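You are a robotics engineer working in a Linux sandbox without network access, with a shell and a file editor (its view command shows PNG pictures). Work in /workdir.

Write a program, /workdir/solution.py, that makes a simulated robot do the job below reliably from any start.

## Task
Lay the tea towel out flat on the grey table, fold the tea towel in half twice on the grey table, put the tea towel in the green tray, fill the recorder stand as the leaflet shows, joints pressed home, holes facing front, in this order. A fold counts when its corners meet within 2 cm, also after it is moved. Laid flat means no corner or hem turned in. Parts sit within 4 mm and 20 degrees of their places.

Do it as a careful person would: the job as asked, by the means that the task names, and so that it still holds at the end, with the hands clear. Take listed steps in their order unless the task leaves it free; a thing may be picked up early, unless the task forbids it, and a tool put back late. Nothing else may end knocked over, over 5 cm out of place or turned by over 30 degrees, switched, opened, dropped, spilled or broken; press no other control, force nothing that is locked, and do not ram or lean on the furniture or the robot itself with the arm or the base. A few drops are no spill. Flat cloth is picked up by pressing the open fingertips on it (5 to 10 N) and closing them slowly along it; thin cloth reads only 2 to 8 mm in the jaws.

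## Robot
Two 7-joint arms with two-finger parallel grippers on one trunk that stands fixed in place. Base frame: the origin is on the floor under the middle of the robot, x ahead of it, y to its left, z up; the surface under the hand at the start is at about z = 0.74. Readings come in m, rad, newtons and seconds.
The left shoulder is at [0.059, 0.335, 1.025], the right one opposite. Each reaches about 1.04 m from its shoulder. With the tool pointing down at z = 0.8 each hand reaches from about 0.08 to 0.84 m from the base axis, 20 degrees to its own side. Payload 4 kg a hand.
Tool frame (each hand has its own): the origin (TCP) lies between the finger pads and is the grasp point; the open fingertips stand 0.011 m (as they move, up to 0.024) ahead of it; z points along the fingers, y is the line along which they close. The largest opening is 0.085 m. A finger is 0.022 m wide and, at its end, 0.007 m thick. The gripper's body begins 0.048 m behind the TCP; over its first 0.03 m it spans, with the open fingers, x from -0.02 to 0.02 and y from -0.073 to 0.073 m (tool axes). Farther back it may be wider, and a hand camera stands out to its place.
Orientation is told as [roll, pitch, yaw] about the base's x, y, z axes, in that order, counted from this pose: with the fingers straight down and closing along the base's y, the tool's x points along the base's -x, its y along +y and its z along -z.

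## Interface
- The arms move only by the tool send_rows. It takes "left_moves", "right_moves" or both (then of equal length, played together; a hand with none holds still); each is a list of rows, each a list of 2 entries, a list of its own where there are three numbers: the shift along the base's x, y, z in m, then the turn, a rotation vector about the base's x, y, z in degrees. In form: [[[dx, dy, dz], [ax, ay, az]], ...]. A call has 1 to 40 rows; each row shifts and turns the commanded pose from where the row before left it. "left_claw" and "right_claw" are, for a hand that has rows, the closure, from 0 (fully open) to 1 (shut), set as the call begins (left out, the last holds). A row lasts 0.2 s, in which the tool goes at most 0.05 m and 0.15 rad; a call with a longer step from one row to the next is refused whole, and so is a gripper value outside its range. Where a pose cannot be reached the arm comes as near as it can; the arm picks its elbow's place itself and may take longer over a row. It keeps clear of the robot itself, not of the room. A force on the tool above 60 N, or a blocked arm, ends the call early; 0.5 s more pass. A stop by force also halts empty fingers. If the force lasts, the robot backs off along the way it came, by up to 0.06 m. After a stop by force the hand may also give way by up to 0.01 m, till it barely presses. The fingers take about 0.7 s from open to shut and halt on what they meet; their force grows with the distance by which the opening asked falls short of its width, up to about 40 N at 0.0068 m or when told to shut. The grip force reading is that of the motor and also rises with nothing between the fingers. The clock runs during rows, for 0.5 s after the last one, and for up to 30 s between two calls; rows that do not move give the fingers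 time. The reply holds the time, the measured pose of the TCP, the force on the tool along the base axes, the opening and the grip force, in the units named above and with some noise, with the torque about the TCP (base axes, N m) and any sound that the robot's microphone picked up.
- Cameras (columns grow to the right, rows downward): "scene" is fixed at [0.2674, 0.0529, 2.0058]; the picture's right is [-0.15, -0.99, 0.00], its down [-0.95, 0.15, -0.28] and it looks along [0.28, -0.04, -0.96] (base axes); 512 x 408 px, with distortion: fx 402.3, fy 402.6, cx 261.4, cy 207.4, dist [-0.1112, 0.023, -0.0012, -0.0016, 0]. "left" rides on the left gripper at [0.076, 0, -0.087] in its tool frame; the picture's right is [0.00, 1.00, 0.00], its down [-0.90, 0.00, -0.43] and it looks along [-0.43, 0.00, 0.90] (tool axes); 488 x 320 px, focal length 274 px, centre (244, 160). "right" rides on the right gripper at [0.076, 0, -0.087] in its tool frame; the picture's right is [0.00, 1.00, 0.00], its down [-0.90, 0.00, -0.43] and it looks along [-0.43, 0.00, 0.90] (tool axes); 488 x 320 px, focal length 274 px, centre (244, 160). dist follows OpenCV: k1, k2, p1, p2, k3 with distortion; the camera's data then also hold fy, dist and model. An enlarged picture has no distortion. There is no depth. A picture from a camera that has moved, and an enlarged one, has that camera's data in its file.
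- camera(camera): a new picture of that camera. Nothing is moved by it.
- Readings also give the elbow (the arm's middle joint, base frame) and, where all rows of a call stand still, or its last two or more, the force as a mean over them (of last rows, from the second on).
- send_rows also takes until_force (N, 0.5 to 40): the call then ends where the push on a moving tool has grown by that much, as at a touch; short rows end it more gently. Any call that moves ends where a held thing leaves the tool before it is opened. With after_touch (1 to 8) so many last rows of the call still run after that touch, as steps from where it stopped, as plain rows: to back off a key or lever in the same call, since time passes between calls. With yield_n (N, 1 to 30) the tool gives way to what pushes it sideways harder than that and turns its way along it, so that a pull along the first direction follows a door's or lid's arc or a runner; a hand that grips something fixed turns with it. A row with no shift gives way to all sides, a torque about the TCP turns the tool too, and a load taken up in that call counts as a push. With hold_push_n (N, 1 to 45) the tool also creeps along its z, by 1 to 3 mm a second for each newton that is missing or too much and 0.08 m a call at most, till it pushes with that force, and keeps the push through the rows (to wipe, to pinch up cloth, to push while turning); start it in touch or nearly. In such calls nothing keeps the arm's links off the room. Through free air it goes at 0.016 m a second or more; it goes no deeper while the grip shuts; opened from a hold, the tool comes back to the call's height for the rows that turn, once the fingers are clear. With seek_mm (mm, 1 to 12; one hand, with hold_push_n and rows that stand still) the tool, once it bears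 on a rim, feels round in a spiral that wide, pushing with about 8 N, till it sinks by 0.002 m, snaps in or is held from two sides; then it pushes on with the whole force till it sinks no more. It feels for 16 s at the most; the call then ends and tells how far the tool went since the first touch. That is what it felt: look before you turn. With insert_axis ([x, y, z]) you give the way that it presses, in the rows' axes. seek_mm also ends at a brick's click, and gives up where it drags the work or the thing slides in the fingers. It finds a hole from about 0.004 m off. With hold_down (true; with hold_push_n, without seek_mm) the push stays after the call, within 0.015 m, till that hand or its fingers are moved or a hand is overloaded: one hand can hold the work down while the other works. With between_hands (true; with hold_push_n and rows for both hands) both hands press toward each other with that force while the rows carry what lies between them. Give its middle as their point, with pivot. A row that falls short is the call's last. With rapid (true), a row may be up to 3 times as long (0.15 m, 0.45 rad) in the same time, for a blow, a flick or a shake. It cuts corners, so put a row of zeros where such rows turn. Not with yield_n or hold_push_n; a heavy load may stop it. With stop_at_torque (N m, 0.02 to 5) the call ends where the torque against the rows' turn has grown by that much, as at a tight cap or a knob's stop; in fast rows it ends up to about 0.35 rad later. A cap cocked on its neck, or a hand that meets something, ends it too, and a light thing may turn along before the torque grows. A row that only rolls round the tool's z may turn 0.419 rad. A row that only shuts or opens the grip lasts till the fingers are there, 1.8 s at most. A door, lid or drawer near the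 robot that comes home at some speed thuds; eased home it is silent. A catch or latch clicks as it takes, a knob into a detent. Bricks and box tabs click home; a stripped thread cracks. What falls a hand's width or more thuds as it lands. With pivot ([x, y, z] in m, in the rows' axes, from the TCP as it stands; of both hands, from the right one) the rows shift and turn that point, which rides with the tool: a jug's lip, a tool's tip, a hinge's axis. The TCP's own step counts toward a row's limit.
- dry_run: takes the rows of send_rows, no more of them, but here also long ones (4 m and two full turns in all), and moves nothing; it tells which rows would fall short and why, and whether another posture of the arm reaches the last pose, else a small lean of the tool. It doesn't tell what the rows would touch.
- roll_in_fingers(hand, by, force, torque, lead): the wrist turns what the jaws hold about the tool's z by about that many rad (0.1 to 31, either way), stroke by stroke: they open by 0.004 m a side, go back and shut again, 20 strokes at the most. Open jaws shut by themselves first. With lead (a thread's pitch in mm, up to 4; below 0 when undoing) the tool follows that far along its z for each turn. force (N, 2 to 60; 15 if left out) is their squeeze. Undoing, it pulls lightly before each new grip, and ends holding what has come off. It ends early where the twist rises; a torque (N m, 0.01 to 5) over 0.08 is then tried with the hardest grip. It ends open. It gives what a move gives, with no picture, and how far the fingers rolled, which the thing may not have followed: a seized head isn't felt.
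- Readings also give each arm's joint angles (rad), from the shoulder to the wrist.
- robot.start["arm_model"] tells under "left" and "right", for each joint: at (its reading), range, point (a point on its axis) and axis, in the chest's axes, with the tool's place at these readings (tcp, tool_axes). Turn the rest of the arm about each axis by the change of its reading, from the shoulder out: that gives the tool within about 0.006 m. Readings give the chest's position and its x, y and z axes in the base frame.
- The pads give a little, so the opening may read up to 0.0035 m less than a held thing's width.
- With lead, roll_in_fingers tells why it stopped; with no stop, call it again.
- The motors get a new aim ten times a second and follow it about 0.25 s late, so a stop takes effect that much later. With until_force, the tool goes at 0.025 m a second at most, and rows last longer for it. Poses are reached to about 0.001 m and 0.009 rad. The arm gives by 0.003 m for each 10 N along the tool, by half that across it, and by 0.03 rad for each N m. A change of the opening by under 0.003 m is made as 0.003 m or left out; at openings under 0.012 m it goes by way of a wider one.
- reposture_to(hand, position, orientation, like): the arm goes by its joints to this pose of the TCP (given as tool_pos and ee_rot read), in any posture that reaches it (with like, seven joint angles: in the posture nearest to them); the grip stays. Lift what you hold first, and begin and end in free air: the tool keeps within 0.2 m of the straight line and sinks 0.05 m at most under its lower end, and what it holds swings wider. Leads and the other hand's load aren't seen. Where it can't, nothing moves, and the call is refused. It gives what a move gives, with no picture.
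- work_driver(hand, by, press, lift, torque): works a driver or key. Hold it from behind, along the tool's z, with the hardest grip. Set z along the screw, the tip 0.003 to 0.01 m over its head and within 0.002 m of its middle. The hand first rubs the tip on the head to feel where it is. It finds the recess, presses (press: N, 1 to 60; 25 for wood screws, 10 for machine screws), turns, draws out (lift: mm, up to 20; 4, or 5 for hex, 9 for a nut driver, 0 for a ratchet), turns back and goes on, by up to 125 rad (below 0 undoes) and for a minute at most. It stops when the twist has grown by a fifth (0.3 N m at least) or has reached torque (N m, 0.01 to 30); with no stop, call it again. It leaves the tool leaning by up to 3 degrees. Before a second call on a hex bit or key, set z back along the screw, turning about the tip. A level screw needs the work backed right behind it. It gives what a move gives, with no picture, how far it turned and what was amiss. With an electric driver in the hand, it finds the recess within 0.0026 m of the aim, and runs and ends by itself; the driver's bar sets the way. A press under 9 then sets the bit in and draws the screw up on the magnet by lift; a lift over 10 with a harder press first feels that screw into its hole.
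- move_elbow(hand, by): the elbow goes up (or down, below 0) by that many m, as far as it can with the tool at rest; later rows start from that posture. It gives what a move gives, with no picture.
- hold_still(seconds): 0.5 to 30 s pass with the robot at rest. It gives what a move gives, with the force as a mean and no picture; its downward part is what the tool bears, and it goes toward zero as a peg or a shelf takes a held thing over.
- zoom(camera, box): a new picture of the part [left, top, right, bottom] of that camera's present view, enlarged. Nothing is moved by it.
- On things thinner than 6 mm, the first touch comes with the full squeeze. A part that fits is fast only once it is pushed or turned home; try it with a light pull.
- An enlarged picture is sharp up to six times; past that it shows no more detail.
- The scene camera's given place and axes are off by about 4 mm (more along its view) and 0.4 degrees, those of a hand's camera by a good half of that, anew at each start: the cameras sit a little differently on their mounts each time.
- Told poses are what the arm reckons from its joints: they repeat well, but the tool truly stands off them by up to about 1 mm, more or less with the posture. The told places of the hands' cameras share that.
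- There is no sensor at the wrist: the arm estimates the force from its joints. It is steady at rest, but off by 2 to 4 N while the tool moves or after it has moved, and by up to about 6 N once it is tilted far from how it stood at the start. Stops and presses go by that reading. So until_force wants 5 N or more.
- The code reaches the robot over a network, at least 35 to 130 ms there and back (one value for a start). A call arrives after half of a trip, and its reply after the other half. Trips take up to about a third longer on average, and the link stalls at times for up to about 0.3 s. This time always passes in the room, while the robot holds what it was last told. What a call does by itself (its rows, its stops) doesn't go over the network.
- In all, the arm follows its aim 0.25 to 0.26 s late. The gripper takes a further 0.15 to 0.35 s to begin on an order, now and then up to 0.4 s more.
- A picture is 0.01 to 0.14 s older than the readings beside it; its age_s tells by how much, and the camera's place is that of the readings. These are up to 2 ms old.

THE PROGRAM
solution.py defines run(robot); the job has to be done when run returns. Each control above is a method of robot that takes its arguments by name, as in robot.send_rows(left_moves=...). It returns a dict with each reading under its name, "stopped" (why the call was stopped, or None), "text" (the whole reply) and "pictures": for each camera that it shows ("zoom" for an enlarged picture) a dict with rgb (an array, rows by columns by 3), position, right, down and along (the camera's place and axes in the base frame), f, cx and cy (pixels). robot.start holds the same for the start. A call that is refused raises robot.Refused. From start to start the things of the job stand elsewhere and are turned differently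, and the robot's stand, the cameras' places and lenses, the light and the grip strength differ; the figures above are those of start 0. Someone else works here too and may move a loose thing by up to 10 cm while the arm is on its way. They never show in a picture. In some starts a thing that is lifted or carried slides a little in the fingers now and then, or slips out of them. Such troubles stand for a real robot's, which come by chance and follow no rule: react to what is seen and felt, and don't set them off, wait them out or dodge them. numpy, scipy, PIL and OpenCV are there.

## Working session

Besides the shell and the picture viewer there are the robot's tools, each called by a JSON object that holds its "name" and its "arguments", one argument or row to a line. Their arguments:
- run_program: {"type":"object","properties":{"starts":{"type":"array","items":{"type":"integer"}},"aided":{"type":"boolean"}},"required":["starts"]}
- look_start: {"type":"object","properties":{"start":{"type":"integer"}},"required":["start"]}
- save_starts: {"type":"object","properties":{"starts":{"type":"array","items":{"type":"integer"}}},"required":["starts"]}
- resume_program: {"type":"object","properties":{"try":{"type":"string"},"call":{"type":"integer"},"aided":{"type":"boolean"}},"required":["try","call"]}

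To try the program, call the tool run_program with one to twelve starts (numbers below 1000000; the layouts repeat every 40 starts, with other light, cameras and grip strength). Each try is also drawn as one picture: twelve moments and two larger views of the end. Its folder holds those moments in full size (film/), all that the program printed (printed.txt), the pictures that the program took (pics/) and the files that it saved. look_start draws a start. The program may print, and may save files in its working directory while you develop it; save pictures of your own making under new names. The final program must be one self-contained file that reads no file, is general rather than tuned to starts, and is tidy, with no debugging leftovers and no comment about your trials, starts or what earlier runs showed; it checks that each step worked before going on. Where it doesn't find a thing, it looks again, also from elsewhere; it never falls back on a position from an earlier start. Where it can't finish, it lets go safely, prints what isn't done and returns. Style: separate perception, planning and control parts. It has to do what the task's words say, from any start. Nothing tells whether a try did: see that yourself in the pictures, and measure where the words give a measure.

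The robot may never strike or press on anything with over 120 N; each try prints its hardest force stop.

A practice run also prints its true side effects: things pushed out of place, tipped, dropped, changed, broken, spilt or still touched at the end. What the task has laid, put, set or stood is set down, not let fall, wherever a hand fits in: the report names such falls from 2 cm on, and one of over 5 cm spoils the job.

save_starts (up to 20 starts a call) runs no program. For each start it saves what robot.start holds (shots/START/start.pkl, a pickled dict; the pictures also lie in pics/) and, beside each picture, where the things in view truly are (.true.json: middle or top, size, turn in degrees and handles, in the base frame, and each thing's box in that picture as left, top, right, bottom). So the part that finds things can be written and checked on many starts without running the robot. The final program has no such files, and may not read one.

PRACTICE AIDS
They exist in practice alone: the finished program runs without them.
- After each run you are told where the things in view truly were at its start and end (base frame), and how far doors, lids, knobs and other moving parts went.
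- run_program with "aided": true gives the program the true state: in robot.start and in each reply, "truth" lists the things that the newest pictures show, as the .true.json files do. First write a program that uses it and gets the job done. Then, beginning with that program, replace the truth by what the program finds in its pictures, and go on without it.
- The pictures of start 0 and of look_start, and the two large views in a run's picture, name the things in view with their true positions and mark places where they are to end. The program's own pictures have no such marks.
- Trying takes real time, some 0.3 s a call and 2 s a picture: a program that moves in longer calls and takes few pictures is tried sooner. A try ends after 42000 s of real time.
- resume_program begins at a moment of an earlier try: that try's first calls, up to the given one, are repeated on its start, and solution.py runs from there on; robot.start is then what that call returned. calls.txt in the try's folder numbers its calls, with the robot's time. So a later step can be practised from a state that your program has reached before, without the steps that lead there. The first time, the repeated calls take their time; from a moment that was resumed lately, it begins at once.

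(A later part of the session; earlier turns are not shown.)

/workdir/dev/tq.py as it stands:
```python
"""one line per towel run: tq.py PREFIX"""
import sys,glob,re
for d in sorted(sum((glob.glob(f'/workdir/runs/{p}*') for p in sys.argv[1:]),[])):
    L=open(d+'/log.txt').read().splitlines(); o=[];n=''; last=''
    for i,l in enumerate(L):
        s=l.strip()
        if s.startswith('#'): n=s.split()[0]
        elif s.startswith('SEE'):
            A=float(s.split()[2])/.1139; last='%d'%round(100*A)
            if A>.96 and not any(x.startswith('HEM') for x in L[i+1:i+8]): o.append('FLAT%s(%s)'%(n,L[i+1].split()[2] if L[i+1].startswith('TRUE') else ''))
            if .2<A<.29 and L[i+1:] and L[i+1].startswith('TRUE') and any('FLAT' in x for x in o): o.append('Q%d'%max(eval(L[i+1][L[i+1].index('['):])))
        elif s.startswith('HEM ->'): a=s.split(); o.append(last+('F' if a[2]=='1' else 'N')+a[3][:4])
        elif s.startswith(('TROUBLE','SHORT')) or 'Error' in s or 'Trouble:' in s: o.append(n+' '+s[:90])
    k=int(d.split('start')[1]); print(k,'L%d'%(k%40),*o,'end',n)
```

{"name": "run_program", "arguments": {
  "starts": [120,122,125,128,133,137,150,152,154,157,123,140],
  "aided": true
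}}

```text
start 120: the program ran to its end; ended at 1109 s after 558 calls; force stops 0; side effects: none; picture: runs/095_start120/film.png
truly, at the start (base frame, m): tea towel middle [0.624, 0.008, 0.757], its own corners [[0.493, 0.041, 0.741], [0.591, 0.01, 0.741], [0.776, -0.079, 0.746], [0.651, 0.113, 0.741]], 32% lying open; grey table top [0.702, 0.022, 0.74], turned -94.0 degrees; towel tray top [0.722, 0.369, 0.744], turned -75.0 degrees; recorder stand middle [0.555, -0.112, 0.765], turned -98.0 degrees; cleaning rod middle [0.699, -0.286, 0.855], turned -95.0 degrees; cream foot joint middle [0.51, -0.208, 0.781], turned -95.0 degrees; red foot joint middle [0.44, -0.27, 0.781], turned -95.0 degrees; blue foot joint middle [0.446, -0.202, 0.781], turned -95.0 degrees; cream middle joint middle [0.568, -0.281, 0.835], turned -95.0 degrees; cream head joint middle [0.637, -0.219, 0.811], turned -95.0 degrees; red middle joint middle [0.632, -0.287, 0.835], turned -95.0 degrees; red head joint middle [0.574, -0.213, 0.811], turned -95.0 degrees; blue middle joint middle [0.701, -0.224, 0.835], turned -95.0 degrees; blue head joint middle [0.504, -0.275, 0.811], turned -95.0 degrees; drying board middle [0.571, -0.247, 0.759], turned -95.0 degrees
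truly, at the end (base frame, m): tea towel middle [0.671, 0.166, 0.749], its own corners [[0.545, 0.22, 0.742], [0.482, 0.066, 0.743], [0.811, 0.243, 0.749], [0.863, 0.22, 0.762]], 45% lying open; grey table top [0.702, 0.022, 0.74], turned -94.0 degrees; towel tray top [0.722, 0.369, 0.744], turned -74.0 degrees; recorder stand middle [0.555, -0.112, 0.765], turned -98.0 degrees; cleaning rod middle [0.659, -0.129, 0.861], turned -92.0 degrees; cream foot joint middle [0.451, -0.097, 0.787], turned -107.0 degrees; red foot joint middle [0.526, -0.108, 0.787], turned -98.0 degrees; blue foot joint middle [0.599, -0.118, 0.787], turned -109.0 degrees; cream middle joint middle [0.451, -0.097, 0.888], turned -99.0 degrees; cream head joint middle [0.451, -0.097, 1.019], turned -98.0 degrees; red middle joint middle [0.526, -0.108, 0.888], turned -98.0 degrees; red head joint middle [0.526, -0.108, 1.019], turned -99.0 degrees; blue middle joint middle [0.599, -0.118, 0.888], turned -107.0 degrees; blue head joint middle [0.599, -0.118, 1.019], turned -98.0 degrees; drying board middle [0.57, -0.247, 0.759], turned -95.0 degrees
Not done: the towel does not lie folded in the tray (the towel cannot be carried there)

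start 122: the program ran to its end; ended at 1437 s after 650 calls; force stops 0; side effects: none; picture: runs/095_start122/film.png
truly, at the start (base frame, m): tea towel middle [0.608, 0.016, 0.758], its own corners [[0.493, -0.013, 0.751], [0.583, 0.015, 0.741], [0.744, -0.058, 0.761], [0.621, 0.126, 0.742]], 28% lying open; grey table top [0.638, -0.04, 0.74], turned -93.0 degrees; towel tray top [0.503, 0.26, 0.744], turned -89.0 degrees; recorder stand middle [0.48, -0.257, 0.765], turned -102.0 degrees; cleaning rod middle [0.624, -0.471, 0.855], turned -83.0 degrees; cream foot joint middle [0.423, -0.434, 0.781], turned -83.0 degrees; red foot joint middle [0.368, -0.51, 0.781], turned -83.0 degrees; blue foot joint middle [0.35, -0.423, 0.781], turned 162.0 degrees; cream middle joint middle [0.495, -0.494, 0.835], turned -83.0 degrees; cream head joint middle [0.55, -0.418, 0.811], turned -83.0 degrees; red middle joint middle [0.558, -0.486, 0.835], turned -83.0 degrees; red head joint middle [0.486, -0.426, 0.811], turned -83.0 degrees; blue middle joint middle [0.613, -0.411, 0.835], turned -83.0 degrees; blue head joint middle [0.431, -0.502, 0.811], turned -83.0 degrees; drying board middle [0.49, -0.46, 0.759], turned -83.0 degrees; green tray middle [0.503, 0.26, 0.755], turned -89.0 degrees
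truly, at the end (base frame, m): tea towel middle [0.494, 0.262, 0.753], its own corners [[0.407, 0.332, 0.745], [0.402, 0.332, 0.746], [0.395, 0.34, 0.746], [0.516, 0.211, 0.745]], 26% lying open; grey table top [0.638, -0.04, 0.74], turned -93.0 degrees; towel tray top [0.503, 0.263, 0.744], turned -89.0 degrees; recorder stand middle [0.48, -0.258, 0.765], turned -102.0 degrees; cleaning rod middle [0.582, -0.279, 0.861], turned -82.0 degrees; cream foot joint middle [0.377, -0.236, 0.787], turned -86.0 degrees; red foot joint middle [0.451, -0.251, 0.787], turned -101.0 degrees; blue foot joint middle [0.524, -0.267, 0.787], turned -107.0 degrees; cream middle joint middle [0.377, -0.236, 0.888], turned -102.0 degrees; cream head joint middle [0.377, -0.235, 1.019], turned -101.0 degrees; red middle joint middle [0.451, -0.251, 0.888], turned -103.0 degrees; red head joint middle [0.451, -0.251, 1.019], turned -104.0 degrees; blue middle joint middle [0.524, -0.267, 0.888], turned -104.0 degrees; blue head joint middle [0.523, -0.267, 1.019], turned -101.0 degrees; drying board middle [0.49, -0.46, 0.759], turned -83.0 degrees; green tray middle [0.503, 0.263, 0.755], turned -89.0 degrees

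start 125: the program ran to its end; ended at 1982 s after 861 calls; force stops 0; side effects: none; picture: runs/095_start125/film.png
truly, at the start (base frame, m): tea towel middle [0.756, -0.057, 0.756], its own corners [[0.641, -0.057, 0.765], [0.737, -0.11, 0.742], [0.881, -0.117, 0.748], [0.752, -0.005, 0.741]], 30% lying open; grey table top [0.739, -0.061, 0.74], turned -90.0 degrees; towel tray top [0.678, 0.249, 0.744], turned -85.0 degrees; recorder stand middle [0.633, -0.21, 0.765], turned -71.0 degrees; cleaning rod middle [0.747, -0.485, 0.855], turned -95.0 degrees; cream foot joint middle [0.558, -0.407, 0.781], turned -95.0 degrees; red foot joint middle [0.488, -0.469, 0.781], turned -95.0 degrees; blue foot joint middle [0.477, -0.416, 0.781], turned 141.0 degrees; cream middle joint middle [0.616, -0.48, 0.835], turned -95.0 degrees; cream head joint middle [0.686, -0.418, 0.811], turned -95.0 degrees; red middle joint middle [0.68, -0.486, 0.835], turned -95.0 degrees; red head joint middle [0.622, -0.413, 0.811], turned -95.0 degrees; blue middle joint middle [0.749, -0.424, 0.835], turned -95.0 degrees; blue head joint middle [0.552, -0.475, 0.811], turned -95.0 degrees; drying board middle [0.619, -0.446, 0.759], turned -95.0 degrees; green tray middle [0.678, 0.249, 0.755], turned -85.0 degrees
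truly, at the end (base frame, m): tea towel middle [0.669, 0.259, 0.749], its own corners [[0.575, 0.327, 0.746], [0.576, 0.328, 0.748], [0.568, 0.312, 0.758], [0.572, 0.32, 0.745]], 25% lying open; grey table top [0.739, -0.061, 0.74], turned -90.0 degrees; towel tray top [0.678, 0.249, 0.744], turned -85.0 degrees; recorder stand middle [0.633, -0.21, 0.765], turned -71.0 degrees; cleaning rod middle [0.607, -0.053, 0.745], turned -87.0 degrees; cream foot joint middle [0.533, -0.243, 0.787], turned -82.0 degrees; red foot joint middle [0.604, -0.219, 0.787], turned -73.0 degrees; blue foot joint middle [0.675, -0.195, 0.787], turned -74.0 degrees; cream middle joint middle [0.533, -0.244, 0.888], turned -82.0 degrees; cream head joint middle [0.534, -0.244, 1.019], turned -74.0 degrees; red middle joint middle [0.604, -0.219, 0.888], turned -65.0 degrees; red head joint middle [0.604, -0.219, 1.019], turned -71.0 degrees; blue middle joint middle [0.675, -0.195, 0.888], turned -68.0 degrees; blue head joint middle [0.675, -0.195, 1.019], turned -73.0 degrees; drying board middle [0.619, -0.446, 0.759], turned -95.0 degrees
Not done: the orange rod is not in the stand (there is no room to take it)
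Not done: the blue head is not in the stand (it was not found)

start 128: the program ran to its end; ended at 1215 s after 603 calls; force stops 0; side effects: none; picture: runs/095_start128/film.png
truly, at the start (base frame, m): tea towel middle [0.688, 0.076, 0.756], its own corners [[0.555, 0.059, 0.741], [0.643, 0.066, 0.741], [0.76, 0.068, 0.762], [0.637, 0.199, 0.741]], 30% lying open; grey table top [0.7, 0.038, 0.74], turned -96.0 degrees; towel tray top [0.619, 0.399, 0.744], turned -83.0 degrees; recorder stand middle [0.568, -0.124, 0.765], turned -107.0 degrees; cleaning rod middle [0.678, -0.4, 0.855], turned -95.0 degrees; cream foot joint middle [0.489, -0.321, 0.781], turned -95.0 degrees; red foot joint middle [0.42, -0.383, 0.781], turned -95.0 degrees; blue foot joint middle [0.426, -0.316, 0.781], turned -95.0 degrees; cream middle joint middle [0.547, -0.395, 0.835], turned -95.0 degrees; cream head joint middle [0.617, -0.332, 0.811], turned -95.0 degrees; red middle joint middle [0.611, -0.4, 0.835], turned -95.0 degrees; red head joint middle [0.553, -0.327, 0.811], turned -95.0 degrees; blue middle joint middle [0.681, -0.338, 0.835], turned -95.0 degrees; blue head joint middle [0.483, -0.389, 0.811], turned -95.0 degrees; drying board middle [0.55, -0.361, 0.759], turned -95.0 degrees; leaflet middle [0.842, -0.327, 0.873], turned -98.0 degrees
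truly, at the end (base frame, m): tea towel middle [0.614, 0.419, 0.748], its own corners [[0.508, 0.46, 0.745], [0.508, 0.467, 0.748], [0.507, 0.454, 0.749], [0.511, 0.468, 0.745]], 27% lying open; grey table top [0.7, 0.038, 0.74], turned -96.0 degrees; towel tray top [0.619, 0.398, 0.744], turned -83.0 degrees; recorder stand middle [0.568, -0.124, 0.765], turned -107.0 degrees; cleaning rod middle [0.676, -0.165, 0.861], turned -100.0 degrees; cream foot joint middle [0.468, -0.093, 0.787], turned -110.0 degrees; red foot joint middle [0.54, -0.115, 0.787], turned -121.0 degrees; blue foot joint middle [0.611, -0.137, 0.787], turned -113.0 degrees; cream middle joint middle [0.468, -0.093, 0.888], turned -108.0 degrees; cream head joint middle [0.469, -0.093, 1.019], turned -110.0 degrees; red middle joint middle [0.54, -0.115, 0.888], turned -117.0 degrees; red head joint middle [0.54, -0.115, 1.019], turned -108.0 degrees; blue middle joint middle [0.611, -0.137, 0.888], turned -107.0 degrees; blue head joint middle [0.611, -0.137, 1.019], turned -108.0 degrees; drying board middle [0.551, -0.359, 0.759], turned -95.0 degrees; green tray middle [0.619, 0.398, 0.755], turned -83.0 degrees

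start 133: the program ran to its end; ended at 1609 s after 778 calls; force stops 0; side effects: none; picture: runs/095_start133/film.png
truly, at the start (base frame, m): tea towel middle [0.543, -0.07, 0.757], its own corners [[0.421, -0.046, 0.741], [0.522, -0.133, 0.742], [0.687, -0.118, 0.741], [0.571, -0.013, 0.741]], 28% lying open; grey table top [0.581, -0.048, 0.74], turned -95.0 degrees; towel tray top [0.511, 0.31, 0.744], turned -69.0 degrees; recorder stand middle [0.461, -0.184, 0.765], turned -77.0 degrees; cleaning rod middle [0.592, -0.437, 0.855], turned -79.0 degrees; cream foot joint middle [0.388, -0.415, 0.781], turned -79.0 degrees; red foot joint middle [0.339, -0.494, 0.781], turned -79.0 degrees; blue foot joint middle [0.326, -0.428, 0.781], turned -79.0 degrees; cream middle joint middle [0.465, -0.469, 0.835], turned -79.0 degrees; cream head joint middle [0.514, -0.39, 0.811], turned -79.0 degrees; red middle joint middle [0.527, -0.456, 0.835], turned -79.0 degrees; red head joint middle [0.451, -0.402, 0.811], turned -79.0 degrees; blue middle joint middle [0.577, -0.377, 0.835], turned -79.0 degrees; blue head joint middle [0.37, -0.474, 0.765], turned -75.0 degrees; drying board middle [0.458, -0.436, 0.759], turned -79.0 degrees; leaflet middle [0.758, -0.391, 0.873], turned -94.0 degrees
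truly, at the end (base frame, m): tea towel middle [0.528, 0.115, 0.746], its own corners [[0.37, 0.231, 0.741], [0.357, -0.045, 0.741], [0.739, 0.026, 0.741], [0.661, 0.239, 0.741]], 76% lying open; grey table top [0.581, -0.048, 0.74], turned -95.0 degrees; towel tray top [0.513, 0.311, 0.744], turned -68.0 degrees; recorder stand middle [0.461, -0.184, 0.765], turned -77.0 degrees; cleaning rod middle [0.563, -0.161, 0.861], turned -78.0 degrees; cream foot joint middle [0.358, -0.206, 0.787], turned -79.0 degrees; red foot joint middle [0.431, -0.19, 0.787], turned -78.0 degrees; blue foot joint middle [0.505, -0.174, 0.787], turned -72.0 degrees; cream middle joint middle [0.358, -0.206, 0.888], turned -78.0 degrees; cream head joint middle [0.358, -0.206, 1.019], turned -80.0 degrees; red middle joint middle [0.431, -0.19, 0.888], turned -79.0 degrees; red head joint middle [0.431, -0.19, 1.019], turned -80.0 degrees; blue middle joint middle [0.505, -0.174, 0.888], turned -79.0 degrees; blue head joint middle [0.505, -0.174, 1.019], turned -73.0 degrees; drying board middle [0.457, -0.436, 0.759], turned -78.0 degrees; green tray middle [0.513, 0.311, 0.755], turned -68.0 degrees
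Not done: the towel does not lie folded in the tray (the towel does not lie flat)

start 137: the program ran to its end; ended at 1735 s after 770 calls; force stops 0; side effects: none; picture: runs/095_start137/film.png
truly, at the start (base frame, m): tea towel middle [0.715, -0.043, 0.758], its own corners [[0.623, -0.118, 0.75], [0.679, -0.055, 0.741], [0.857, -0.073, 0.763], [0.68, 0.064, 0.741]], 26% lying open; towel tray top [0.741, 0.332, 0.744], turned -108.0 degrees; recorder stand middle [0.641, -0.19, 0.765], turned -98.0 degrees; cleaning rod middle [0.767, -0.416, 0.855], turned -95.0 degrees; cream foot joint middle [0.578, -0.337, 0.781], turned -95.0 degrees; red foot joint middle [0.508, -0.399, 0.781], turned -95.0 degrees; blue foot joint middle [0.514, -0.332, 0.781], turned -95.0 degrees; cream middle joint middle [0.636, -0.411, 0.835], turned -95.0 degrees; cream head joint middle [0.706, -0.348, 0.811], turned -95.0 degrees; red middle joint middle [0.7, -0.416, 0.835], turned -95.0 degrees; red head joint middle [0.642, -0.343, 0.811], turned -95.0 degrees; blue middle joint middle [0.769, -0.354, 0.835], turned -95.0 degrees; blue head joint middle [0.572, -0.405, 0.811], turned -95.0 degrees; drying board middle [0.639, -0.377, 0.759], turned -95.0 degrees
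truly, at the end (base frame, m): tea towel middle [0.583, 0.06, 0.751], its own corners [[0.548, 0.083, 0.757], [0.484, -0.096, 0.745], [0.779, 0.132, 0.741], [0.636, 0.18, 0.741]], 47% lying open; grey table top [0.748, -0.027, 0.74], turned -97.0 degrees; towel tray top [0.74, 0.331, 0.744], turned -108.0 degrees; recorder stand middle [0.641, -0.19, 0.765], turned -98.0 degrees; cleaning rod middle [0.488, -0.077, 0.756], turned -20.0 degrees; cream foot joint middle [0.537, -0.175, 0.787], turned -99.0 degrees; red foot joint middle [0.611, -0.186, 0.787], turned -101.0 degrees; blue foot joint middle [0.685, -0.197, 0.787], turned -100.0 degrees; cream middle joint middle [0.537, -0.175, 0.888], turned -99.0 degrees; cream head joint middle [0.537, -0.175, 1.019], turned -98.0 degrees; red middle joint middle [0.611, -0.186, 0.888], turned -100.0 degrees; red head joint middle [0.61, -0.186, 1.019], turned -98.0 degrees; blue middle joint middle [0.685, -0.197, 0.888], turned -103.0 degrees; blue head joint middle [0.685, -0.197, 1.02], turned -100.0 degrees; drying board middle [0.639, -0.377, 0.759], turned -95.0 degrees
Not done: the towel does not lie folded in the tray (the towel does not lie flat)
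Not done: the orange rod is not in the stand (there is no room to take it)

start 150: the program ran to its end; ended at 1560 s after 742 calls; force stops 0; side effects: none; picture: runs/095_start150/film.png
truly, at the start (base frame, m): tea towel middle [0.7, 0.054, 0.758], its own corners [[0.591, 0.038, 0.754], [0.673, 0.066, 0.741], [0.827, -0.048, 0.745], [0.727, 0.158, 0.741]], 28% lying open; grey table top [0.76, 0.059, 0.74], turned -94.0 degrees; towel tray top [0.769, 0.455, 0.744], turned -104.0 degrees; recorder stand middle [0.587, -0.104, 0.765], turned -91.0 degrees; cleaning rod middle [0.761, -0.324, 0.855], turned -94.0 degrees; cream foot joint middle [0.56, -0.233, 0.781], turned -121.0 degrees; red foot joint middle [0.503, -0.312, 0.781], turned -94.0 degrees; blue foot joint middle [0.508, -0.244, 0.781], turned -94.0 degrees; cream middle joint middle [0.631, -0.321, 0.835], turned -94.0 degrees; cream head joint middle [0.699, -0.257, 0.811], turned -94.0 degrees; red middle joint middle [0.694, -0.325, 0.835], turned -94.0 degrees; red head joint middle [0.635, -0.253, 0.811], turned -94.0 degrees; blue middle joint middle [0.763, -0.262, 0.835], turned -94.0 degrees; blue head joint middle [0.567, -0.316, 0.811], turned -94.0 degrees; drying board middle [0.633, -0.287, 0.759], turned -94.0 degrees; leaflet middle [0.925, -0.304, 0.873], turned -99.0 degrees
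truly, at the end (base frame, m): tea towel middle [0.766, 0.468, 0.748], its own corners [[0.681, 0.548, 0.749], [0.696, 0.557, 0.745], [0.698, 0.561, 0.746], [0.686, 0.55, 0.748]], 26% lying open; grey table top [0.76, 0.059, 0.74], turned -94.0 degrees; towel tray top [0.769, 0.453, 0.744], turned -103.0 degrees; recorder stand middle [0.587, -0.104, 0.765], turned -91.0 degrees; cleaning rod middle [0.704, -0.1, 0.861], turned -96.0 degrees; cream foot joint middle [0.482, -0.103, 0.787], turned -90.0 degrees; red foot joint middle [0.557, -0.104, 0.787], turned -90.0 degrees; blue foot joint middle [0.631, -0.104, 0.787], turned -93.0 degrees; cream middle joint middle [0.482, -0.103, 0.888], turned -91.0 degrees; cream head joint middle [0.482, -0.103, 1.019], turned -91.0 degrees; red middle joint middle [0.557, -0.104, 0.888], turned -92.0 degrees; red head joint middle [0.557, -0.104, 1.019], turned -89.0 degrees; blue middle joint middle [0.631, -0.104, 0.888], turned -99.0 degrees; blue head joint middle [0.631, -0.104, 1.019], turned -92.0 degrees; drying board middle [0.633, -0.287, 0.759], turned -94.0 degrees

start 152: the program ran to its end; ended at 1520 s after 715 calls; force stops 0; side effects: none; picture: runs/095_start152/film.png
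truly, at the start (base frame, m): tea towel middle [0.684, -0.002, 0.755], its own corners [[0.547, 0.03, 0.741], [0.647, -0.007, 0.741], [0.822, -0.08, 0.743], [0.708, 0.114, 0.741]], 33% lying open; grey table top [0.73, -0.054, 0.74], turned -95.0 degrees; towel tray top [0.714, 0.273, 0.744], turned -99.0 degrees; recorder stand middle [0.677, -0.212, 0.765], turned -72.0 degrees; cleaning rod middle [0.741, -0.461, 0.855], turned -104.0 degrees; cream foot joint middle [0.568, -0.353, 0.781], turned -104.0 degrees; red foot joint middle [0.489, -0.403, 0.781], turned -104.0 degrees; blue foot joint middle [0.506, -0.337, 0.781], turned -104.0 degrees; cream middle joint middle [0.613, -0.434, 0.835], turned -104.0 degrees; cream head joint middle [0.692, -0.384, 0.811], turned -104.0 degrees; red middle joint middle [0.675, -0.45, 0.835], turned -104.0 degrees; red head joint middle [0.63, -0.368, 0.811], turned -104.0 degrees; blue middle joint middle [0.754, -0.4, 0.835], turned -104.0 degrees; blue head joint middle [0.551, -0.419, 0.811], turned -104.0 degrees; green tray middle [0.714, 0.273, 0.755], turned -99.0 degrees; drying board middle [0.621, -0.401, 0.759], turned -104.0 degrees
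truly, at the end (base frame, m): tea towel middle [0.708, 0.286, 0.748], its own corners [[0.628, 0.372, 0.745], [0.63, 0.371, 0.747], [0.624, 0.367, 0.749], [0.627, 0.362, 0.745]], 26% lying open; grey table top [0.73, -0.054, 0.74], turned -95.0 degrees; towel tray top [0.713, 0.273, 0.744], turned -99.0 degrees; recorder stand middle [0.62, -0.223, 0.765], turned -72.0 degrees; cleaning rod middle [0.733, -0.189, 0.861], turned -108.0 degrees; cream foot joint middle [0.519, -0.255, 0.787], turned -74.0 degrees; red foot joint middle [0.591, -0.232, 0.787], turned -72.0 degrees; blue foot joint middle [0.662, -0.209, 0.787], turned -77.0 degrees; cream middle joint middle [0.519, -0.255, 0.888], turned -75.0 degrees; cream head joint middle [0.52, -0.255, 1.019], turned -72.0 degrees; red middle joint middle [0.591, -0.232, 0.888], turned -73.0 degrees; red head joint middle [0.591, -0.232, 1.019], turned -72.0 degrees; blue middle joint middle [0.662, -0.209, 0.888], turned -73.0 degrees; blue head joint middle [0.661, -0.209, 1.019], turned -71.0 degrees; drying board middle [0.621, -0.401, 0.759], turned -104.0 degrees

start 154: the program ran to its end; ended at 1783 s after 803 calls; force stops 0; side effects: none; picture: runs/095_start154/film.png
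truly, at the start (base frame, m): tea towel middle [0.6, 0.029, 0.761], its own corners [[0.51, -0.048, 0.75], [0.564, 0.023, 0.741], [0.741, 0.061, 0.742], [0.519, 0.084, 0.742]], 27% lying open; grey table top [0.687, 0.036, 0.74], turned -88.0 degrees; towel tray top [0.697, 0.408, 0.744], turned -111.0 degrees; recorder stand middle [0.635, -0.15, 0.765], turned -89.0 degrees; cleaning rod middle [0.748, -0.296, 0.855], turned -81.0 degrees; cream foot joint middle [0.546, -0.265, 0.781], turned -81.0 degrees; red foot joint middle [0.493, -0.342, 0.781], turned -81.0 degrees; blue foot joint middle [0.472, -0.257, 0.781], turned -10.0 degrees; cream middle joint middle [0.62, -0.322, 0.835], turned -81.0 degrees; cream head joint middle [0.672, -0.245, 0.811], turned -81.0 degrees; red middle joint middle [0.683, -0.312, 0.835], turned -81.0 degrees; red head joint middle [0.609, -0.255, 0.811], turned -81.0 degrees; blue middle joint middle [0.736, -0.235, 0.835], turned -81.0 degrees; blue head joint middle [0.556, -0.332, 0.811], turned -81.0 degrees; drying board middle [0.614, -0.288, 0.759], turned -81.0 degrees; green tray middle [0.697, 0.408, 0.755], turned -111.0 degrees
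truly, at the end (base frame, m): tea towel middle [0.691, 0.429, 0.754], its own corners [[0.636, 0.517, 0.745], [0.64, 0.519, 0.751], [0.637, 0.515, 0.753], [0.642, 0.514, 0.746]], 22% lying open; grey table top [0.687, 0.036, 0.74], turned -88.0 degrees; towel tray top [0.695, 0.408, 0.744], turned -111.0 degrees; recorder stand middle [0.635, -0.15, 0.765], turned -89.0 degrees; cleaning rod middle [0.609, -0.213, 0.758], turned 115.0 degrees; cream foot joint middle [0.53, -0.152, 0.787], turned -85.0 degrees; blue foot joint middle [0.681, -0.149, 0.787], turned -81.0 degrees; cream middle joint middle [0.53, -0.151, 0.888], turned -90.0 degrees; cream head joint middle [0.53, -0.151, 1.019], turned -89.0 degrees; red middle joint middle [0.605, -0.151, 0.888], turned -91.0 degrees; red head joint middle [0.604, -0.151, 1.019], turned -90.0 degrees; blue middle joint middle [0.735, -0.235, 0.835], turned -81.0 degrees; blue head joint middle [0.648, -0.429, 0.801], turned -72.0 degrees; drying board middle [0.614, -0.289, 0.759], turned -81.0 degrees
Not done: the towel does not lie folded in the tray (the corners do not meet)
Not done: the orange rod is not in the stand (stopped in row 6 (right hand): the held thing left the tool; the commanded pose is now the measured one)
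Not done: the blue middle is not in the stand (it is not where it was seen)
Not done: the blue head is not in the stand (the joint below it is missing)

start 157: the program ran to its end; ended at 1673 s after 832 calls; force stops 0; side effects: none; picture: runs/095_start157/film.png
truly, at the start (base frame, m): tea towel middle [0.714, 0.075, 0.758], its own corners [[0.619, 0.021, 0.756], [0.658, 0.079, 0.741], [0.882, 0.029, 0.741], [0.713, 0.184, 0.742]], 29% lying open; grey table top [0.751, 0.065, 0.74], turned -93.0 degrees; towel tray top [0.719, 0.414, 0.744], turned -81.0 degrees; recorder stand middle [0.599, -0.074, 0.765], turned -80.0 degrees; cleaning rod middle [0.766, -0.335, 0.855], turned -73.0 degrees; cream foot joint middle [0.562, -0.333, 0.781], turned -73.0 degrees; red foot joint middle [0.52, -0.417, 0.781], turned -73.0 degrees; blue foot joint middle [0.501, -0.352, 0.781], turned -73.0 degrees; cream middle joint middle [0.643, -0.379, 0.835], turned -73.0 degrees; cream head joint middle [0.684, -0.295, 0.811], turned -73.0 degrees; red middle joint middle [0.704, -0.36, 0.835], turned -73.0 degrees; red head joint middle [0.623, -0.314, 0.811], turned -73.0 degrees; blue middle joint middle [0.745, -0.277, 0.835], turned -73.0 degrees; blue head joint middle [0.585, -0.366, 0.766], turned -161.0 degrees; drying board middle [0.633, -0.347, 0.759], turned -73.0 degrees; green tray middle [0.719, 0.414, 0.755], turned -81.0 degrees
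truly, at the end (base frame, m): tea towel middle [0.715, 0.432, 0.748], its own corners [[0.605, 0.47, 0.746], [0.604, 0.47, 0.748], [0.606, 0.466, 0.75], [0.61, 0.465, 0.745]], 26% lying open; grey table top [0.751, 0.065, 0.74], turned -93.0 degrees; towel tray top [0.719, 0.413, 0.744], turned -81.0 degrees; recorder stand middle [0.6, -0.074, 0.765], turned -80.0 degrees; cleaning rod middle [0.716, -0.05, 0.861], turned -72.0 degrees; cream foot joint middle [0.497, -0.093, 0.787], turned -99.0 degrees; red foot joint middle [0.57, -0.079, 0.787], turned -98.0 degrees; blue foot joint middle [0.644, -0.067, 0.787], turned -74.0 degrees; cream middle joint middle [0.497, -0.093, 0.888], turned -83.0 degrees; cream head joint middle [0.497, -0.093, 1.019], turned -81.0 degrees; red middle joint middle [0.57, -0.079, 0.888], turned -82.0 degrees; red head joint middle [0.623, -0.314, 0.811], turned -73.0 degrees; blue middle joint middle [0.644, -0.067, 0.888], turned -82.0 degrees; blue head joint middle [0.644, -0.067, 1.019], turned -82.0 degrees; drying board middle [0.633, -0.347, 0.759], turned -73.0 degrees
Not done: the red head is not in the stand (it has been moved)

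start 123: the program ran to its end; ended at 1158 s after 554 calls; force stops 0; side effects: none; picture: runs/095_start123/film.png
truly, at the start (base frame, m): tea towel middle [0.558, -0.02, 0.758], its own corners [[0.477, -0.126, 0.763], [0.538, -0.046, 0.742], [0.715, 0.066, 0.757], [0.449, 0.063, 0.743]], 34% lying open; grey table top [0.604, 0.003, 0.74], turned -95.0 degrees; towel tray top [0.586, 0.389, 0.744], turned -86.0 degrees; recorder stand middle [0.452, -0.162, 0.765], turned -76.0 degrees; cleaning rod middle [0.625, -0.385, 0.855], turned -89.0 degrees; cream foot joint middle [0.429, -0.328, 0.781], turned -89.0 degrees; red foot joint middle [0.366, -0.397, 0.781], turned -89.0 degrees; blue foot joint middle [0.365, -0.329, 0.781], turned -89.0 degrees; cream middle joint middle [0.494, -0.394, 0.835], turned -89.0 degrees; cream head joint middle [0.556, -0.325, 0.811], turned -89.0 degrees; red middle joint middle [0.558, -0.393, 0.835], turned -89.0 degrees; red head joint middle [0.492, -0.326, 0.811], turned -89.0 degrees; blue middle joint middle [0.62, -0.323, 0.835], turned -89.0 degrees; blue head joint middle [0.43, -0.396, 0.811], turned -89.0 degrees; leaflet middle [0.779, -0.376, 0.873], turned -98.0 degrees; drying board middle [0.493, -0.36, 0.759], turned -89.0 degrees
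truly, at the end (base frame, m): tea towel middle [0.577, 0.396, 0.748], its own corners [[0.477, 0.458, 0.745], [0.481, 0.45, 0.749], [0.477, 0.447, 0.75], [0.476, 0.453, 0.745]], 26% lying open; grey table top [0.604, 0.003, 0.74], turned -95.0 degrees; towel tray top [0.579, 0.387, 0.744], turned -86.0 degrees; recorder stand middle [0.452, -0.162, 0.765], turned -76.0 degrees; cleaning rod middle [0.554, -0.136, 0.861], turned -87.0 degrees; cream foot joint middle [0.35, -0.186, 0.787], turned -90.0 degrees; red foot joint middle [0.424, -0.169, 0.787], turned -77.0 degrees; blue foot joint middle [0.496, -0.152, 0.787], turned -81.0 degrees; cream middle joint middle [0.35, -0.186, 0.888], turned -74.0 degrees; cream head joint middle [0.35, -0.186, 1.019], turned -76.0 degrees; red middle joint middle [0.424, -0.169, 0.888], turned -79.0 degrees; red head joint middle [0.423, -0.169, 1.019], turned -75.0 degrees; blue middle joint middle [0.496, -0.152, 0.888], turned -77.0 degrees; blue head joint middle [0.495, -0.151, 1.019], turned -78.0 degrees; drying board middle [0.492, -0.36, 0.759], turned -89.0 degrees; green tray middle [0.579, 0.387, 0.755], turned -86.0 degrees

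start 140: the program ran to its end; ended at 1429 s after 712 calls; force stops 0; side effects: none; picture: runs/095_start140/film.png
truly, at the start (base frame, m): tea towel middle [0.527, 0.026, 0.756], its own corners [[0.41, 0.001, 0.77], [0.487, 0.033, 0.741], [0.666, -0.062, 0.769], [0.535, 0.16, 0.741]], 32% lying open; grey table top [0.578, -0.015, 0.74], turned -90.0 degrees; towel tray top [0.489, 0.301, 0.744], turned -91.0 degrees; recorder stand middle [0.525, -0.181, 0.765], turned -70.0 degrees; cleaning rod middle [0.617, -0.474, 0.855], turned -94.0 degrees; cream foot joint middle [0.427, -0.4, 0.781], turned -94.0 degrees; red foot joint middle [0.359, -0.464, 0.781], turned -94.0 degrees; blue foot joint middle [0.363, -0.396, 0.781], turned -94.0 degrees; cream middle joint middle [0.486, -0.472, 0.835], turned -94.0 degrees; cream head joint middle [0.554, -0.408, 0.811], turned -94.0 degrees; red middle joint middle [0.55, -0.476, 0.835], turned -94.0 degrees; red head joint middle [0.491, -0.404, 0.811], turned -94.0 degrees; blue middle joint middle [0.618, -0.412, 0.835], turned -94.0 degrees; blue head joint middle [0.422, -0.468, 0.811], turned -94.0 degrees; drying board middle [0.488, -0.438, 0.759], turned -94.0 degrees; green tray middle [0.489, 0.301, 0.755], turned -91.0 degrees
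truly, at the end (base frame, m): tea towel middle [0.442, 0.142, 0.75], its own corners [[0.516, 0.174, 0.743], [0.592, 0.113, 0.745], [0.259, 0.151, 0.741], [0.23, 0.114, 0.732]], 42% lying open; grey table top [0.578, -0.015, 0.74], turned -90.0 degrees; towel tray top [0.49, 0.299, 0.744], turned -91.0 degrees; recorder stand middle [0.525, -0.181, 0.765], turned -70.0 degrees; cleaning rod middle [0.634, -0.15, 0.861], turned -93.0 degrees; cream foot joint middle [0.426, -0.216, 0.787], turned -70.0 degrees; red foot joint middle [0.496, -0.191, 0.787], turned -66.0 degrees; blue foot joint middle [0.568, -0.167, 0.787], turned -69.0 degrees; cream middle joint middle [0.426, -0.216, 0.888], turned -71.0 degrees; cream head joint middle [0.426, -0.216, 1.019], turned -73.0 degrees; red middle joint middle [0.496, -0.191, 0.888], turned -72.0 degrees; red head joint middle [0.496, -0.191, 1.019], turned -72.0 degrees; blue middle joint middle [0.568, -0.167, 0.888], turned -72.0 degrees; blue head joint middle [0.567, -0.167, 1.019], turned -72.0 degrees; drying board middle [0.488, -0.438, 0.759], turned -94.0 degrees; green tray middle [0.49, 0.299, 0.755], turned -91.0 degrees
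Not done: the towel does not lie folded in the tray (a hand did not get where it was sent)
```

```bash
cd /workdir && python dev/tq.py 095; cat src/90_recorder.py
```

```text
120 L0 31Fshif 36Fpull 42Flaid 65Fdraw 90Ndraw #131 TROUBLE carrying stopped in row 10 (left hand): the held thing left the tool; the commande 95Nlaid 62Ftowe 61Flaid 57Fdraw 75Nleft 75Nrigh 76Ndraw 76Nlaid 43Nshif 41Npull #288 TROUBLE the towel cannot be carried there end #558
122 L2 27Fshif 28Fpull 33Flaid 73Fdraw 72Nleft 78Nrigh 89Ndraw #157 TROUBLE carrying stopped in row 23 (left hand): the held thing left the tool; the commande 94Nlaid 97Ndraw 96Fleft 73Nlaid FLAT#225(0.97) 98NiroR FLAT#234(0.97) 99FiroR FLAT#243(0.97) Q16 Q19 Q176 end #650
123 L3 33Fshif 36Fstra 39Flaid 78Fdraw 82Ndraw 86Nlaid FLAT#146(0.98) 97NiroR FLAT#157(0.98) FLAT#169(0.99) Q15 Q16 Q13 end #554
125 L5 30Fshif 32Fpull 39Fshif 37Fpull 47Nlaid 53Fshif 50Fpull 61Flaid 83Fdraw FLAT#171(1.0) 101FiroL FLAT#178(1.0) FLAT#188(1.0) Q5 Q14 Q20 #353 TROUBLE the stand has been moved #368 TROUBLE it is not where it was seen #390 TROUBLE there is no room to take it #395 TROUBLE there is no room to take it #400 TROUBLE there is no room to take it #405 TROUBLE there is no room to take it #410 TROUBLE there is no room to take it #598 SHORT {'right': <[0.6726, -0.1958, 1.1801] y168 l17@5>} [] #598 TROUBLE a hand did not get where it was sent #624 TROUBLE it was not found #660 TROUBLE it was not found #706 TROUBLE it is not where it was seen #741 TROUBLE it was not found #771 TROUBLE it was not found #809 TROUBLE it was not found end #861
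128 L8 30Fstra 33Flaid 73Fdraw 86Nleft 85Ftowe 82Flaid 81Fdraw 85Nleft 87Ndraw FLAT#185(0.97) 98FiroR FLAT#196(0.97) FLAT#208(0.98) Q7 Q10 Q15 end #603
133 L13 27Fshif 37Fpull 40Flaid 84Fdraw 83Nleft 88Ndraw 95Nlaid 99Ndraw 99Fleft 99Frigh 97Fdraw 96Nlaid 99Ndraw 100Fdraw FLAT#275(0.98) 100FiroL FLAT#284(0.98) 100NiroL FLAT#293(0.98) 100FiroL 100Flaid 94Fdraw 96Ndraw 97Nlaid 100Ndraw 101Fleft 100FiroR FLAT#429(0.97) 100FiroR FLAT#440(0.97) #440 TROUBLE the towel does not lie flat end #778
137 L17 23Fshif 25Fpull 33Flaid 51Fdraw 73Nleft 74Nrigh 74Npull 77Nlaid 77Ftowe 76Fpull 75Fpull 74Fpull 75Nlaid 63Fpull 61Fpull 61Fpull 60Fpull 60Npull 61Npull 62Npull 62Fshak 34Fdraw 48Nshif 49Npull 44Nstra 50Nlaid #421 TROUBLE the towel does not lie flat #483 TROUBLE the stand has been moved #499 TROUBLE it is not where it was seen #532 TROUBLE there is no room to take it #537 TROUBLE there is no room to take it #544 TROUBLE there is no room to take it #549 TROUBLE there is no room to take it #554 TROUBLE there is no room to take it end #770
140 L20 30Fshif 41Fshif 41Fshif 41Fshif 41Fshif 41Fshif 41Fshif 41Fshak 37Fdraw 38Fshif 39Fshif 39Fshif 39Fshif 39Fshif 39Fshif 39Fshif 39Fshak 35Nleft 36Nrigh 36Npull 41Nshif 39Npull 40Nshif 42Fpull 42Fshif 42Fpull 38Fshak 44Fdraw 47Fshif 41Fpull 48Flaid #443 SHORT {'right': <[0.2208, 0.296, 0.8419] y210 l0@-180>} ['right hand out of reach, approac #443 TROUBLE a hand did not get where it was sent end #712
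150 L30 27Fshif 29Fpull 44Fstra 46Flaid 27Fdraw 37Npull 37Nshif 37Npull 38Npull 30Flaid 35Npull 37Nlaid 82Fdraw 93Ftowe 83Flaid 63Fdraw FLAT#290(0.96) FLAT#300(1.0) Q16 Q19 Q22 #515 TROUBLE stopped in row 4 (right hand): the held thing left the tool; the commanded pose is end #742
152 L32 32Fshif 35Fpull 37Flaid 49Fdraw 69Ftowe 71Flaid 73Fdraw 76Nleft 86Ndraw 93Nlaid 96Ndraw 98Fdraw 98Nlaid 97Fdraw 96Ftowe 98Flaid 77Fdraw FLAT#321(0.99) 100NiroL FLAT#328(0.99) Q7 Q11 Q8 end #715
154 L34 26Fshif 29Fstra 40Flaid 79Fdraw 91Nleft 91Nrigh FLAT#128(0.99) 100NiroL FLAT#137(0.99) Q11 Q16 Q8 #244 TROUBLE the corners do not meet #278 TROUBLE it is not in the fingers #403 TROUBLE it is not where it was seen #417 TROUBLE stopped in row 6 (right hand): the held thing left the tool; the commanded pose is #523 TROUBLE it is not where it was seen #542 TROUBLE it is not where it was seen #561 TROUBLE it is not where it was seen #580 TROUBLE it is not where it was seen #600 TROUBLE it is not where it was seen #619 TROUBLE it is not where it was seen #638 TROUBLE it is not where it was seen #646 TROUBLE it is not where it was seen #665 TROUBLE it is not where it was seen end #803
157 L37 28Fshif 27Fpull 48Flaid 57Fdraw 74Nleft 92Ndraw 98Nlaid 100Ndraw 101Fdraw FLAT#175(0.99) 101FiroL FLAT#184(1.0) Q8 Q16 Q8 #537 TROUBLE stopped in row 2 (right hand): the arm was blocked; the commanded pose is now the  #575 TROUBLE the stand has been moved #618 TROUBLE it has been moved #634 TROUBLE it has been moved #647 TROUBLE it has been moved #660 TROUBLE it has been moved #679 TROUBLE it has been moved #695 TROUBLE it has been moved #708 TROUBLE it has been moved #792 TROUBLE it did not go in end #832

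PECKS = [np.zeros(2)] + [reach * heading(angle) for reach, count in ((0.0015, 6), (0.003, 12))
                         for angle in np.arange(count) * 360 / count]
BELOW = {'middle': 'foot', 'head': 'middle'}
FIRST_PUSH = {'rod': 6, 'foot': 40, 'middle': 16, 'head': 16}
SEEN = 0.3


class RecorderJob(Worker):
    """Fills the stand with the right hand, in the leaflet's order; the left hand only looks on."""

    def __init__(self, arms, scene):
        super().__init__(arms, scene)
        self.hold = None

    @property
    def pose(self):
        return self.arms.pose('right')

    @property
    def held(self):
        part, pose = self.hold
        return carried(part, pose, self.pose)

    def run(self):
        """Returns what is left undone."""
        self.survey_board()
        undone = {}
        for key in LEAFLET_ORDER:
            try:
                if self.hold:
                    raise Trouble('the hand is not free')
                if (BELOW.get(key[0]), key[1]) in undone:
                    raise Trouble('the joint below it is missing')
                self.fit(key)
            except Trouble as trouble:
                undone[key] = f'the {key[1]} {key[0]} is not in the stand ({trouble})'
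        return list(undone.values())

    def views_round(self, place, distance):
        pictures = (self.look('right', at_height(place, TABLE_Z + 0.06), yaw, 30, distance) for yaw in (325, 250, 110, 35))
        return [picture for picture in pictures if picture]

    def survey_board(self):
        """Finds the board anew, and all loose parts on and about it."""
        pictures = self.views_round(self.scene.board.origin, 0.38)
        self.arms.tune('right', pictures)
        pictures = [self.arms.tuned('right', picture.data) for picture in pictures]
        self.scene.board = find_board(pictures, self.scene.table) or self.scene.board
        grid = Grid(self.scene.board, (0.56, 0.44), 0.003)
        self.scene.loose = {key: part for key, part in self.scene.loose.items()
                            if box_distance(*grid.frame.local(part.middle), (0.4, 0.3)) > 0}
        for key in sorted(LEAFLET_ORDER, key=lambda key: -PROFILES[key[0]][0, -1]):
            if key not in self.scene.fitted and key not in self.scene.loose:
                self.note(key, self.scene.search(pictures, key, grid))

    def note(self, key, part):
        self.scene.loose.pop(key, None)
        if part:
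            self.scene.loose[key] = part

    def seek(self, key):
        """Looks for a part that is not where it was last seen: about the board, then all over the table."""
        self.survey_board()
        for place in (self.scene.stand.origin, self.scene.table.world([-0.08, 0.12])):
            if key not in self.scene.loose:
                self.note(key, self.scene.search(self.views_round(place, 0.42), key, Grid(Frame(place, 0), (0.6, 0.7), 0.003)))
        if key not in self.scene.loose:
            raise Trouble('it was not found')

    def look_on(self, *view):
        """The left hand's picture, in a list that is empty if there is no place to look from."""
        picture = None
        with contextlib.suppress(Trouble):
            picture = self.look('left', *view)
        self.travel('left', REST['left'])
        return [picture] if picture else []

    def from_aside(self, part):
        return self.look_on(part.middle, self.scene.stand.angle + 280, 55, 0.36, part.length + 0.05)

    def find_stand_again(self):
        pictures = self.look_on(at_height(self.scene.stand.origin, STAND_TOP_Z), 280, 40, 0.5) + [self.arms.picture('right')]
        self.scene.stand = find_stand(pictures, self.scene.table) or self.scene.stand

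    def fit(self, key):
        """Brings one part onto its seat, by way of new grips if it lies or faces the wrong way."""
        last = Trouble('no grip on it suits its seat')
        for _ in range(7):
            try:
                log('FIT', key)  # DBG
                part = self.inspect(key)
                transfer = plan_next_move(self.scene, part, self.pose.yaw)
                if transfer is None:
                    part = self.inspect(self.neighbour(part))
                    transfer = plan_next_move(self.scene, part, self.pose.yaw, to_seat=False)
                log('plan', transfer)  # DBG
                if transfer is None:
                    raise Trouble('there is no room to take it')
                self.take(part, transfer)
                if transfer.seats:
                    return self.seat(transfer)
                self.set_down(transfer)
            except Trouble as trouble:
                log('TROUBLE', trouble)  # DBG
                last = trouble
                self.recover()
        raise last

    def neighbour(self, part):
        """The loose part that most hems this one in."""
        apart = {key: part.distance(other.base[None])[0] for key, other in self.scene.loose.items() if other is not part}
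        if min(apart.values(), default=1) > 0.15:
            raise Trouble('there is no room to take it')
        return min(apart, key=apart.get)

    def recover(self):
        """Backs off and sets down what the hand still holds."""
        raised = eased('right', self.pose.shifted(0.06 * UP), most=10)
        if raised and raised.p[2] < 1.15:
            self.arms.move({'right': raised})
        if self.hold and self.arms.gap('right') > 0.004:
            spots = free_spots(self.scene, self.held, lying=self.held.axis[2] < 0.5)
            transfer = plan_putting(self.scene, self.held, self.pose, spots)
            if transfer is None:
                raise Trouble('there is no room to set it down')
            self.set_down(transfer)
        elif self.hold:
            self.note((self.held.kind, self.held.colour), None)
        self.hold = None

    def inspect(self, key):
        """Looks closely at a loose part, from one side after another till its holes show."""
        if key not in self.scene.loose:
            self.seek(key)
        part, pictures = self.scene.loose[key], []
        first = bearing(part.axis) + 60 if not part.upright else self.scene.board.angle if part.front is None else bearing(-part.front)
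        yaws = [first + turn for turn in (0, 120, 240, 180, 60, 300)]
        while yaws:
            picture = self.look('right', part.at(0.55 * part.length), yaws.pop(0), 40, 0.2 + part.length / 2,
                                part.length + 0.02, self.scene.parts(key))
            if picture is None:
                continue
            pictures.append(picture)
            part = refitted(pictures, part, 0.002, *((0.0002, 1 if part.kind == 'rod' else 0.1) if part.upright else (0.001, 2)))
            log('inspect', part, agreement([picture], [part], 'base'), self.true(key))  # DBG
            if agreement(pictures, [part], 'base') < SEEN:
                if len(pictures) == 1:
                    continue
                self.note(key, None)
                raise Trouble('it is not where it was seen')
            if part.kind == 'rod' or not part.upright:
                yaws = yaws if len(pictures) == 1 else []
                continue
            front = hole_direction(picture, part)
            if front is not None:
                settled = part.front is not None or abs(wrap(bearing(front) - bearing(picture.position - part.base))) < 50
                part, yaws = replace(part, front=front), [] if settled else [bearing(-front)]
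        self.note(key, part)
        return part

    def take(self, part, transfer):
        """Checks from just above that the part is still there, grips it and lifts it off its peg."""
        key = part.kind, part.colour
        self.travel('right', transfer.take.shifted(0.075 * UP), hand_balls(transfer.opening), key, opening=transfer.opening)
        picture = self.arms.close_up('right', part.middle, 0.14)
        fit = agreement([picture], [refitted([picture], part, 0.001, 0.0002, 0.1)], 'base')
        log('hover', fit, refitted([picture], part, 0.001, 0.0002, 0.1), self.true(key))  # DBG
        if fit < SEEN / 2:
            self.note(key, None)
            raise Trouble('it has been moved')
        if self.arms.move({'right': transfer.take}, step=0.015) or not self.arms.arrived({'right': transfer.take}):
            raise Trouble('the fingers met something')
        self.arms.stay(['right'], opening=0)
        axis = unit(part.axis - (part.axis @ self.pose.axes[:, 1]) * self.pose.axes[:, 1])
        grip = part.at((self.pose.p - part.base) @ part.axis)
        centred = part.moved(-self.pose.local(grip)[1] * self.pose.axes[:, 1],
                             Rotation.align_vectors([axis], [part.axis])[0].as_matrix(), grip)
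        self.hold = centred, self.pose
        self.check_hold()
        self.arms.go({'right': self.pose.shifted(0.045 * UP)}, step=0.012)
        self.check_hold()

    def check_hold(self):
        if self.arms.gap('right') < 0.004:
            raise Trouble('it is not in the fingers')

    def carry(self, transfer):
        self.travel('right', hover_pose(transfer), loaded_balls(self.pose, self.held), (self.held.kind, self.held.colour))
        self.check_hold()

    def look_at_held(self, seat):
        """Sees how the part sits in the fingers; returns the hand's own pictures."""
        aside = self.from_aside(self.held)
        pictures = [self.arms.picture('right'), self.arms.close_up('right', (self.held.base + seat.base) / 2, 0.11)]
        self.check_hold()
        end_on = length(np.cross(pictures[0].position - self.held.base, self.held.axis)) < 0.035
        if aside or not end_on:
            part, fit = refitted_in_hand(aside if end_on else pictures, aside, self.held, self.pose.p, self.pose.axes)
            log('in hand', self.pose.local(part.base) - self.pose.local(self.held.base), fit, len(aside), part, self.true((part.kind, part.colour)))  # DBG
            if fit > SEEN:
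                self.hold = part, self.pose
        return pictures

    def poise(self, target, above):
        """Holds the part in line with the target, a little above it."""
        goal = target.moved(above * UP)
        pose = bringing(self.pose, self.held, goal, self.pose.yaw)
        self.arms.go({'right': pose.shifted(0.004 * UP)}, {'right': pose}, step=0.015)
        for _ in range(3):
            miss = (goal.base - self.held.base)[:2]
            if length(miss) > 0.0005:
                self.arms.move({'right': self.pose.shifted(miss)})

    def push_down(self, by, force, step=0.003):
        """Lowers the hand by so much at most; returns whether it met that force."""
        return bool(self.arms.move({'right': self.pose.shifted(-by * UP)}, step=step, until_force=force))

    def release(self, opening):
        self.arms.stay(['right'], opening=opening)
        self.hold = None
        way = [self.pose.shifted(0.04 * UP), eased('right', self.pose.shifted(0.075 * UP))]
        self.arms.go(*({'right': pose} for pose in way if pose), step=0.02)

    def set_down(self, transfer):
        """Stands or lays the held part on the table."""
        self.carry(transfer)
        target = replace(transfer.target, front=None)
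        self.poise(target, 0.012)
        self.push_down(0.03, 6, 0.002)
        self.note((target.kind, target.colour), replace(target, base=at_height(self.held.base, target.base[2]), front=self.held.front))
        self.arms.stay(['right'], opening=transfer.opening + 0.01)
        self.arms.move({'right': self.pose.backed(0.04)}, step=0.02)
        self.release(transfer.opening + 0.01)

    def bring_to_stand(self, transfer):
        """Carries the part above its seat, and after the stand if that has been moved; returns the seat."""
        key = self.held.kind, self.held.colour
        for _ in range(3):
            self.carry(transfer)
            pictures = self.look_at_held(transfer.target)
            stand, fit = refitted_stand(pictures, self.scene.stand)
            log('stand', stand, fit, self.arms.truth.get('recorder stand', {}).get('centre'))  # DBG
            if fit > SEEN:
                self.scene.stand = stand
                seat = self.scene.seat(*key)
                return replace(seat, base=socket_place(pictures[-1], seat.base)) if seat.kind == 'rod' else seat
            self.find_stand_again()
            transfer = plan_putting(self.scene, self.held, self.pose, [self.scene.seat(*key)])
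            if transfer is None:
                break
        raise Trouble('the stand has been moved')

    def seat(self, transfer):
        """Sets the held part on its seat, presses it home and checks that it is there."""
        seat = self.bring_to_stand(transfer)
        rod, depth = seat.kind == 'rod', FIT_DEPTH[seat.kind]
        short = lambda: self.held.base[2] - seat.base[2]
        self.arms.heard = ''
        for peck in PECKS:
            self.poise(seat.moved(at_height(peck, 0.0)), depth + 0.004)
            met = self.push_down(short() + 0.016, FIRST_PUSH[seat.kind])
            self.check_hold()
            log('short', short())  # DBG
            if not met and self.arms.force('right')[2] < 8:
                raise Trouble('its seat was not felt')
            if short() < depth - (0.008 if rod else 0.003):
                break
        else:
            raise Trouble('it did not go in')
        if seat.kind in BELOW and 'snap' not in self.arms.heard:
            self.push_down(short() + 0.018, 40, 0.002)
            log('short', short())  # DBG
        self.release(transfer.opening)
        self.note((seat.kind, seat.colour), None)
        if self.height_over(seat) > 0.004 or (seat.kind in BELOW and 'snap' not in self.arms.heard):
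            self.press_home(seat)
        self.scene.fitted.append((seat.kind, seat.colour))

    def height_over(self, seat):
        """How far above its seat a part stands that has just been let go."""
        pictures = [self.arms.close_up('right', seat.middle, 0.14), *self.from_aside(seat)]
        found = refitted_on_seat(pictures, seat, FIT_DEPTH[seat.kind])
        marks = [agreement(own, [found], 'base') for own in (pictures, pictures[:1], pictures[-1:])]
        log('seated', found, found.base[2] - seat.base[2], np.array(marks), self.true((seat.kind, seat.colour)))  # DBG
        if max(marks) < SEEN * (1.7 if seat.kind == 'rod' else 1):
            raise Trouble('it is not on its seat')
        return found.base[2] - seat.base[2]

    def press_home(self, seat):
        """Presses on the part's top with the shut fingertips, harder than the grip could."""
        log('PRESS')  # DBG
        self.arms.go({'right': Pose(seat.top + (TIP_AHEAD + FIT_DEPTH[seat.kind] + 0.01) * UP, self.pose.yaw, self.pose.lean)
                      .shifted(-TIP_AHEAD * self.pose.axes[:2, 2])})
        self.arms.stay(['right'], opening=0)
        self.push_down(FIT_DEPTH[seat.kind] + 0.04, 6 if seat.kind == 'rod' else 40, 0.0025)
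        self.release(WIDEST)

    def true(self, key):  # DBG
        t = self.arms.truth.get('cleaning rod' if key[0] == 'rod' else f'{key[1]} {key[0]} joint')  # DBG
        return t and ('T', t['centre'], t['tilt'], wrap(t['yaw'] - 90))  # DBG
```

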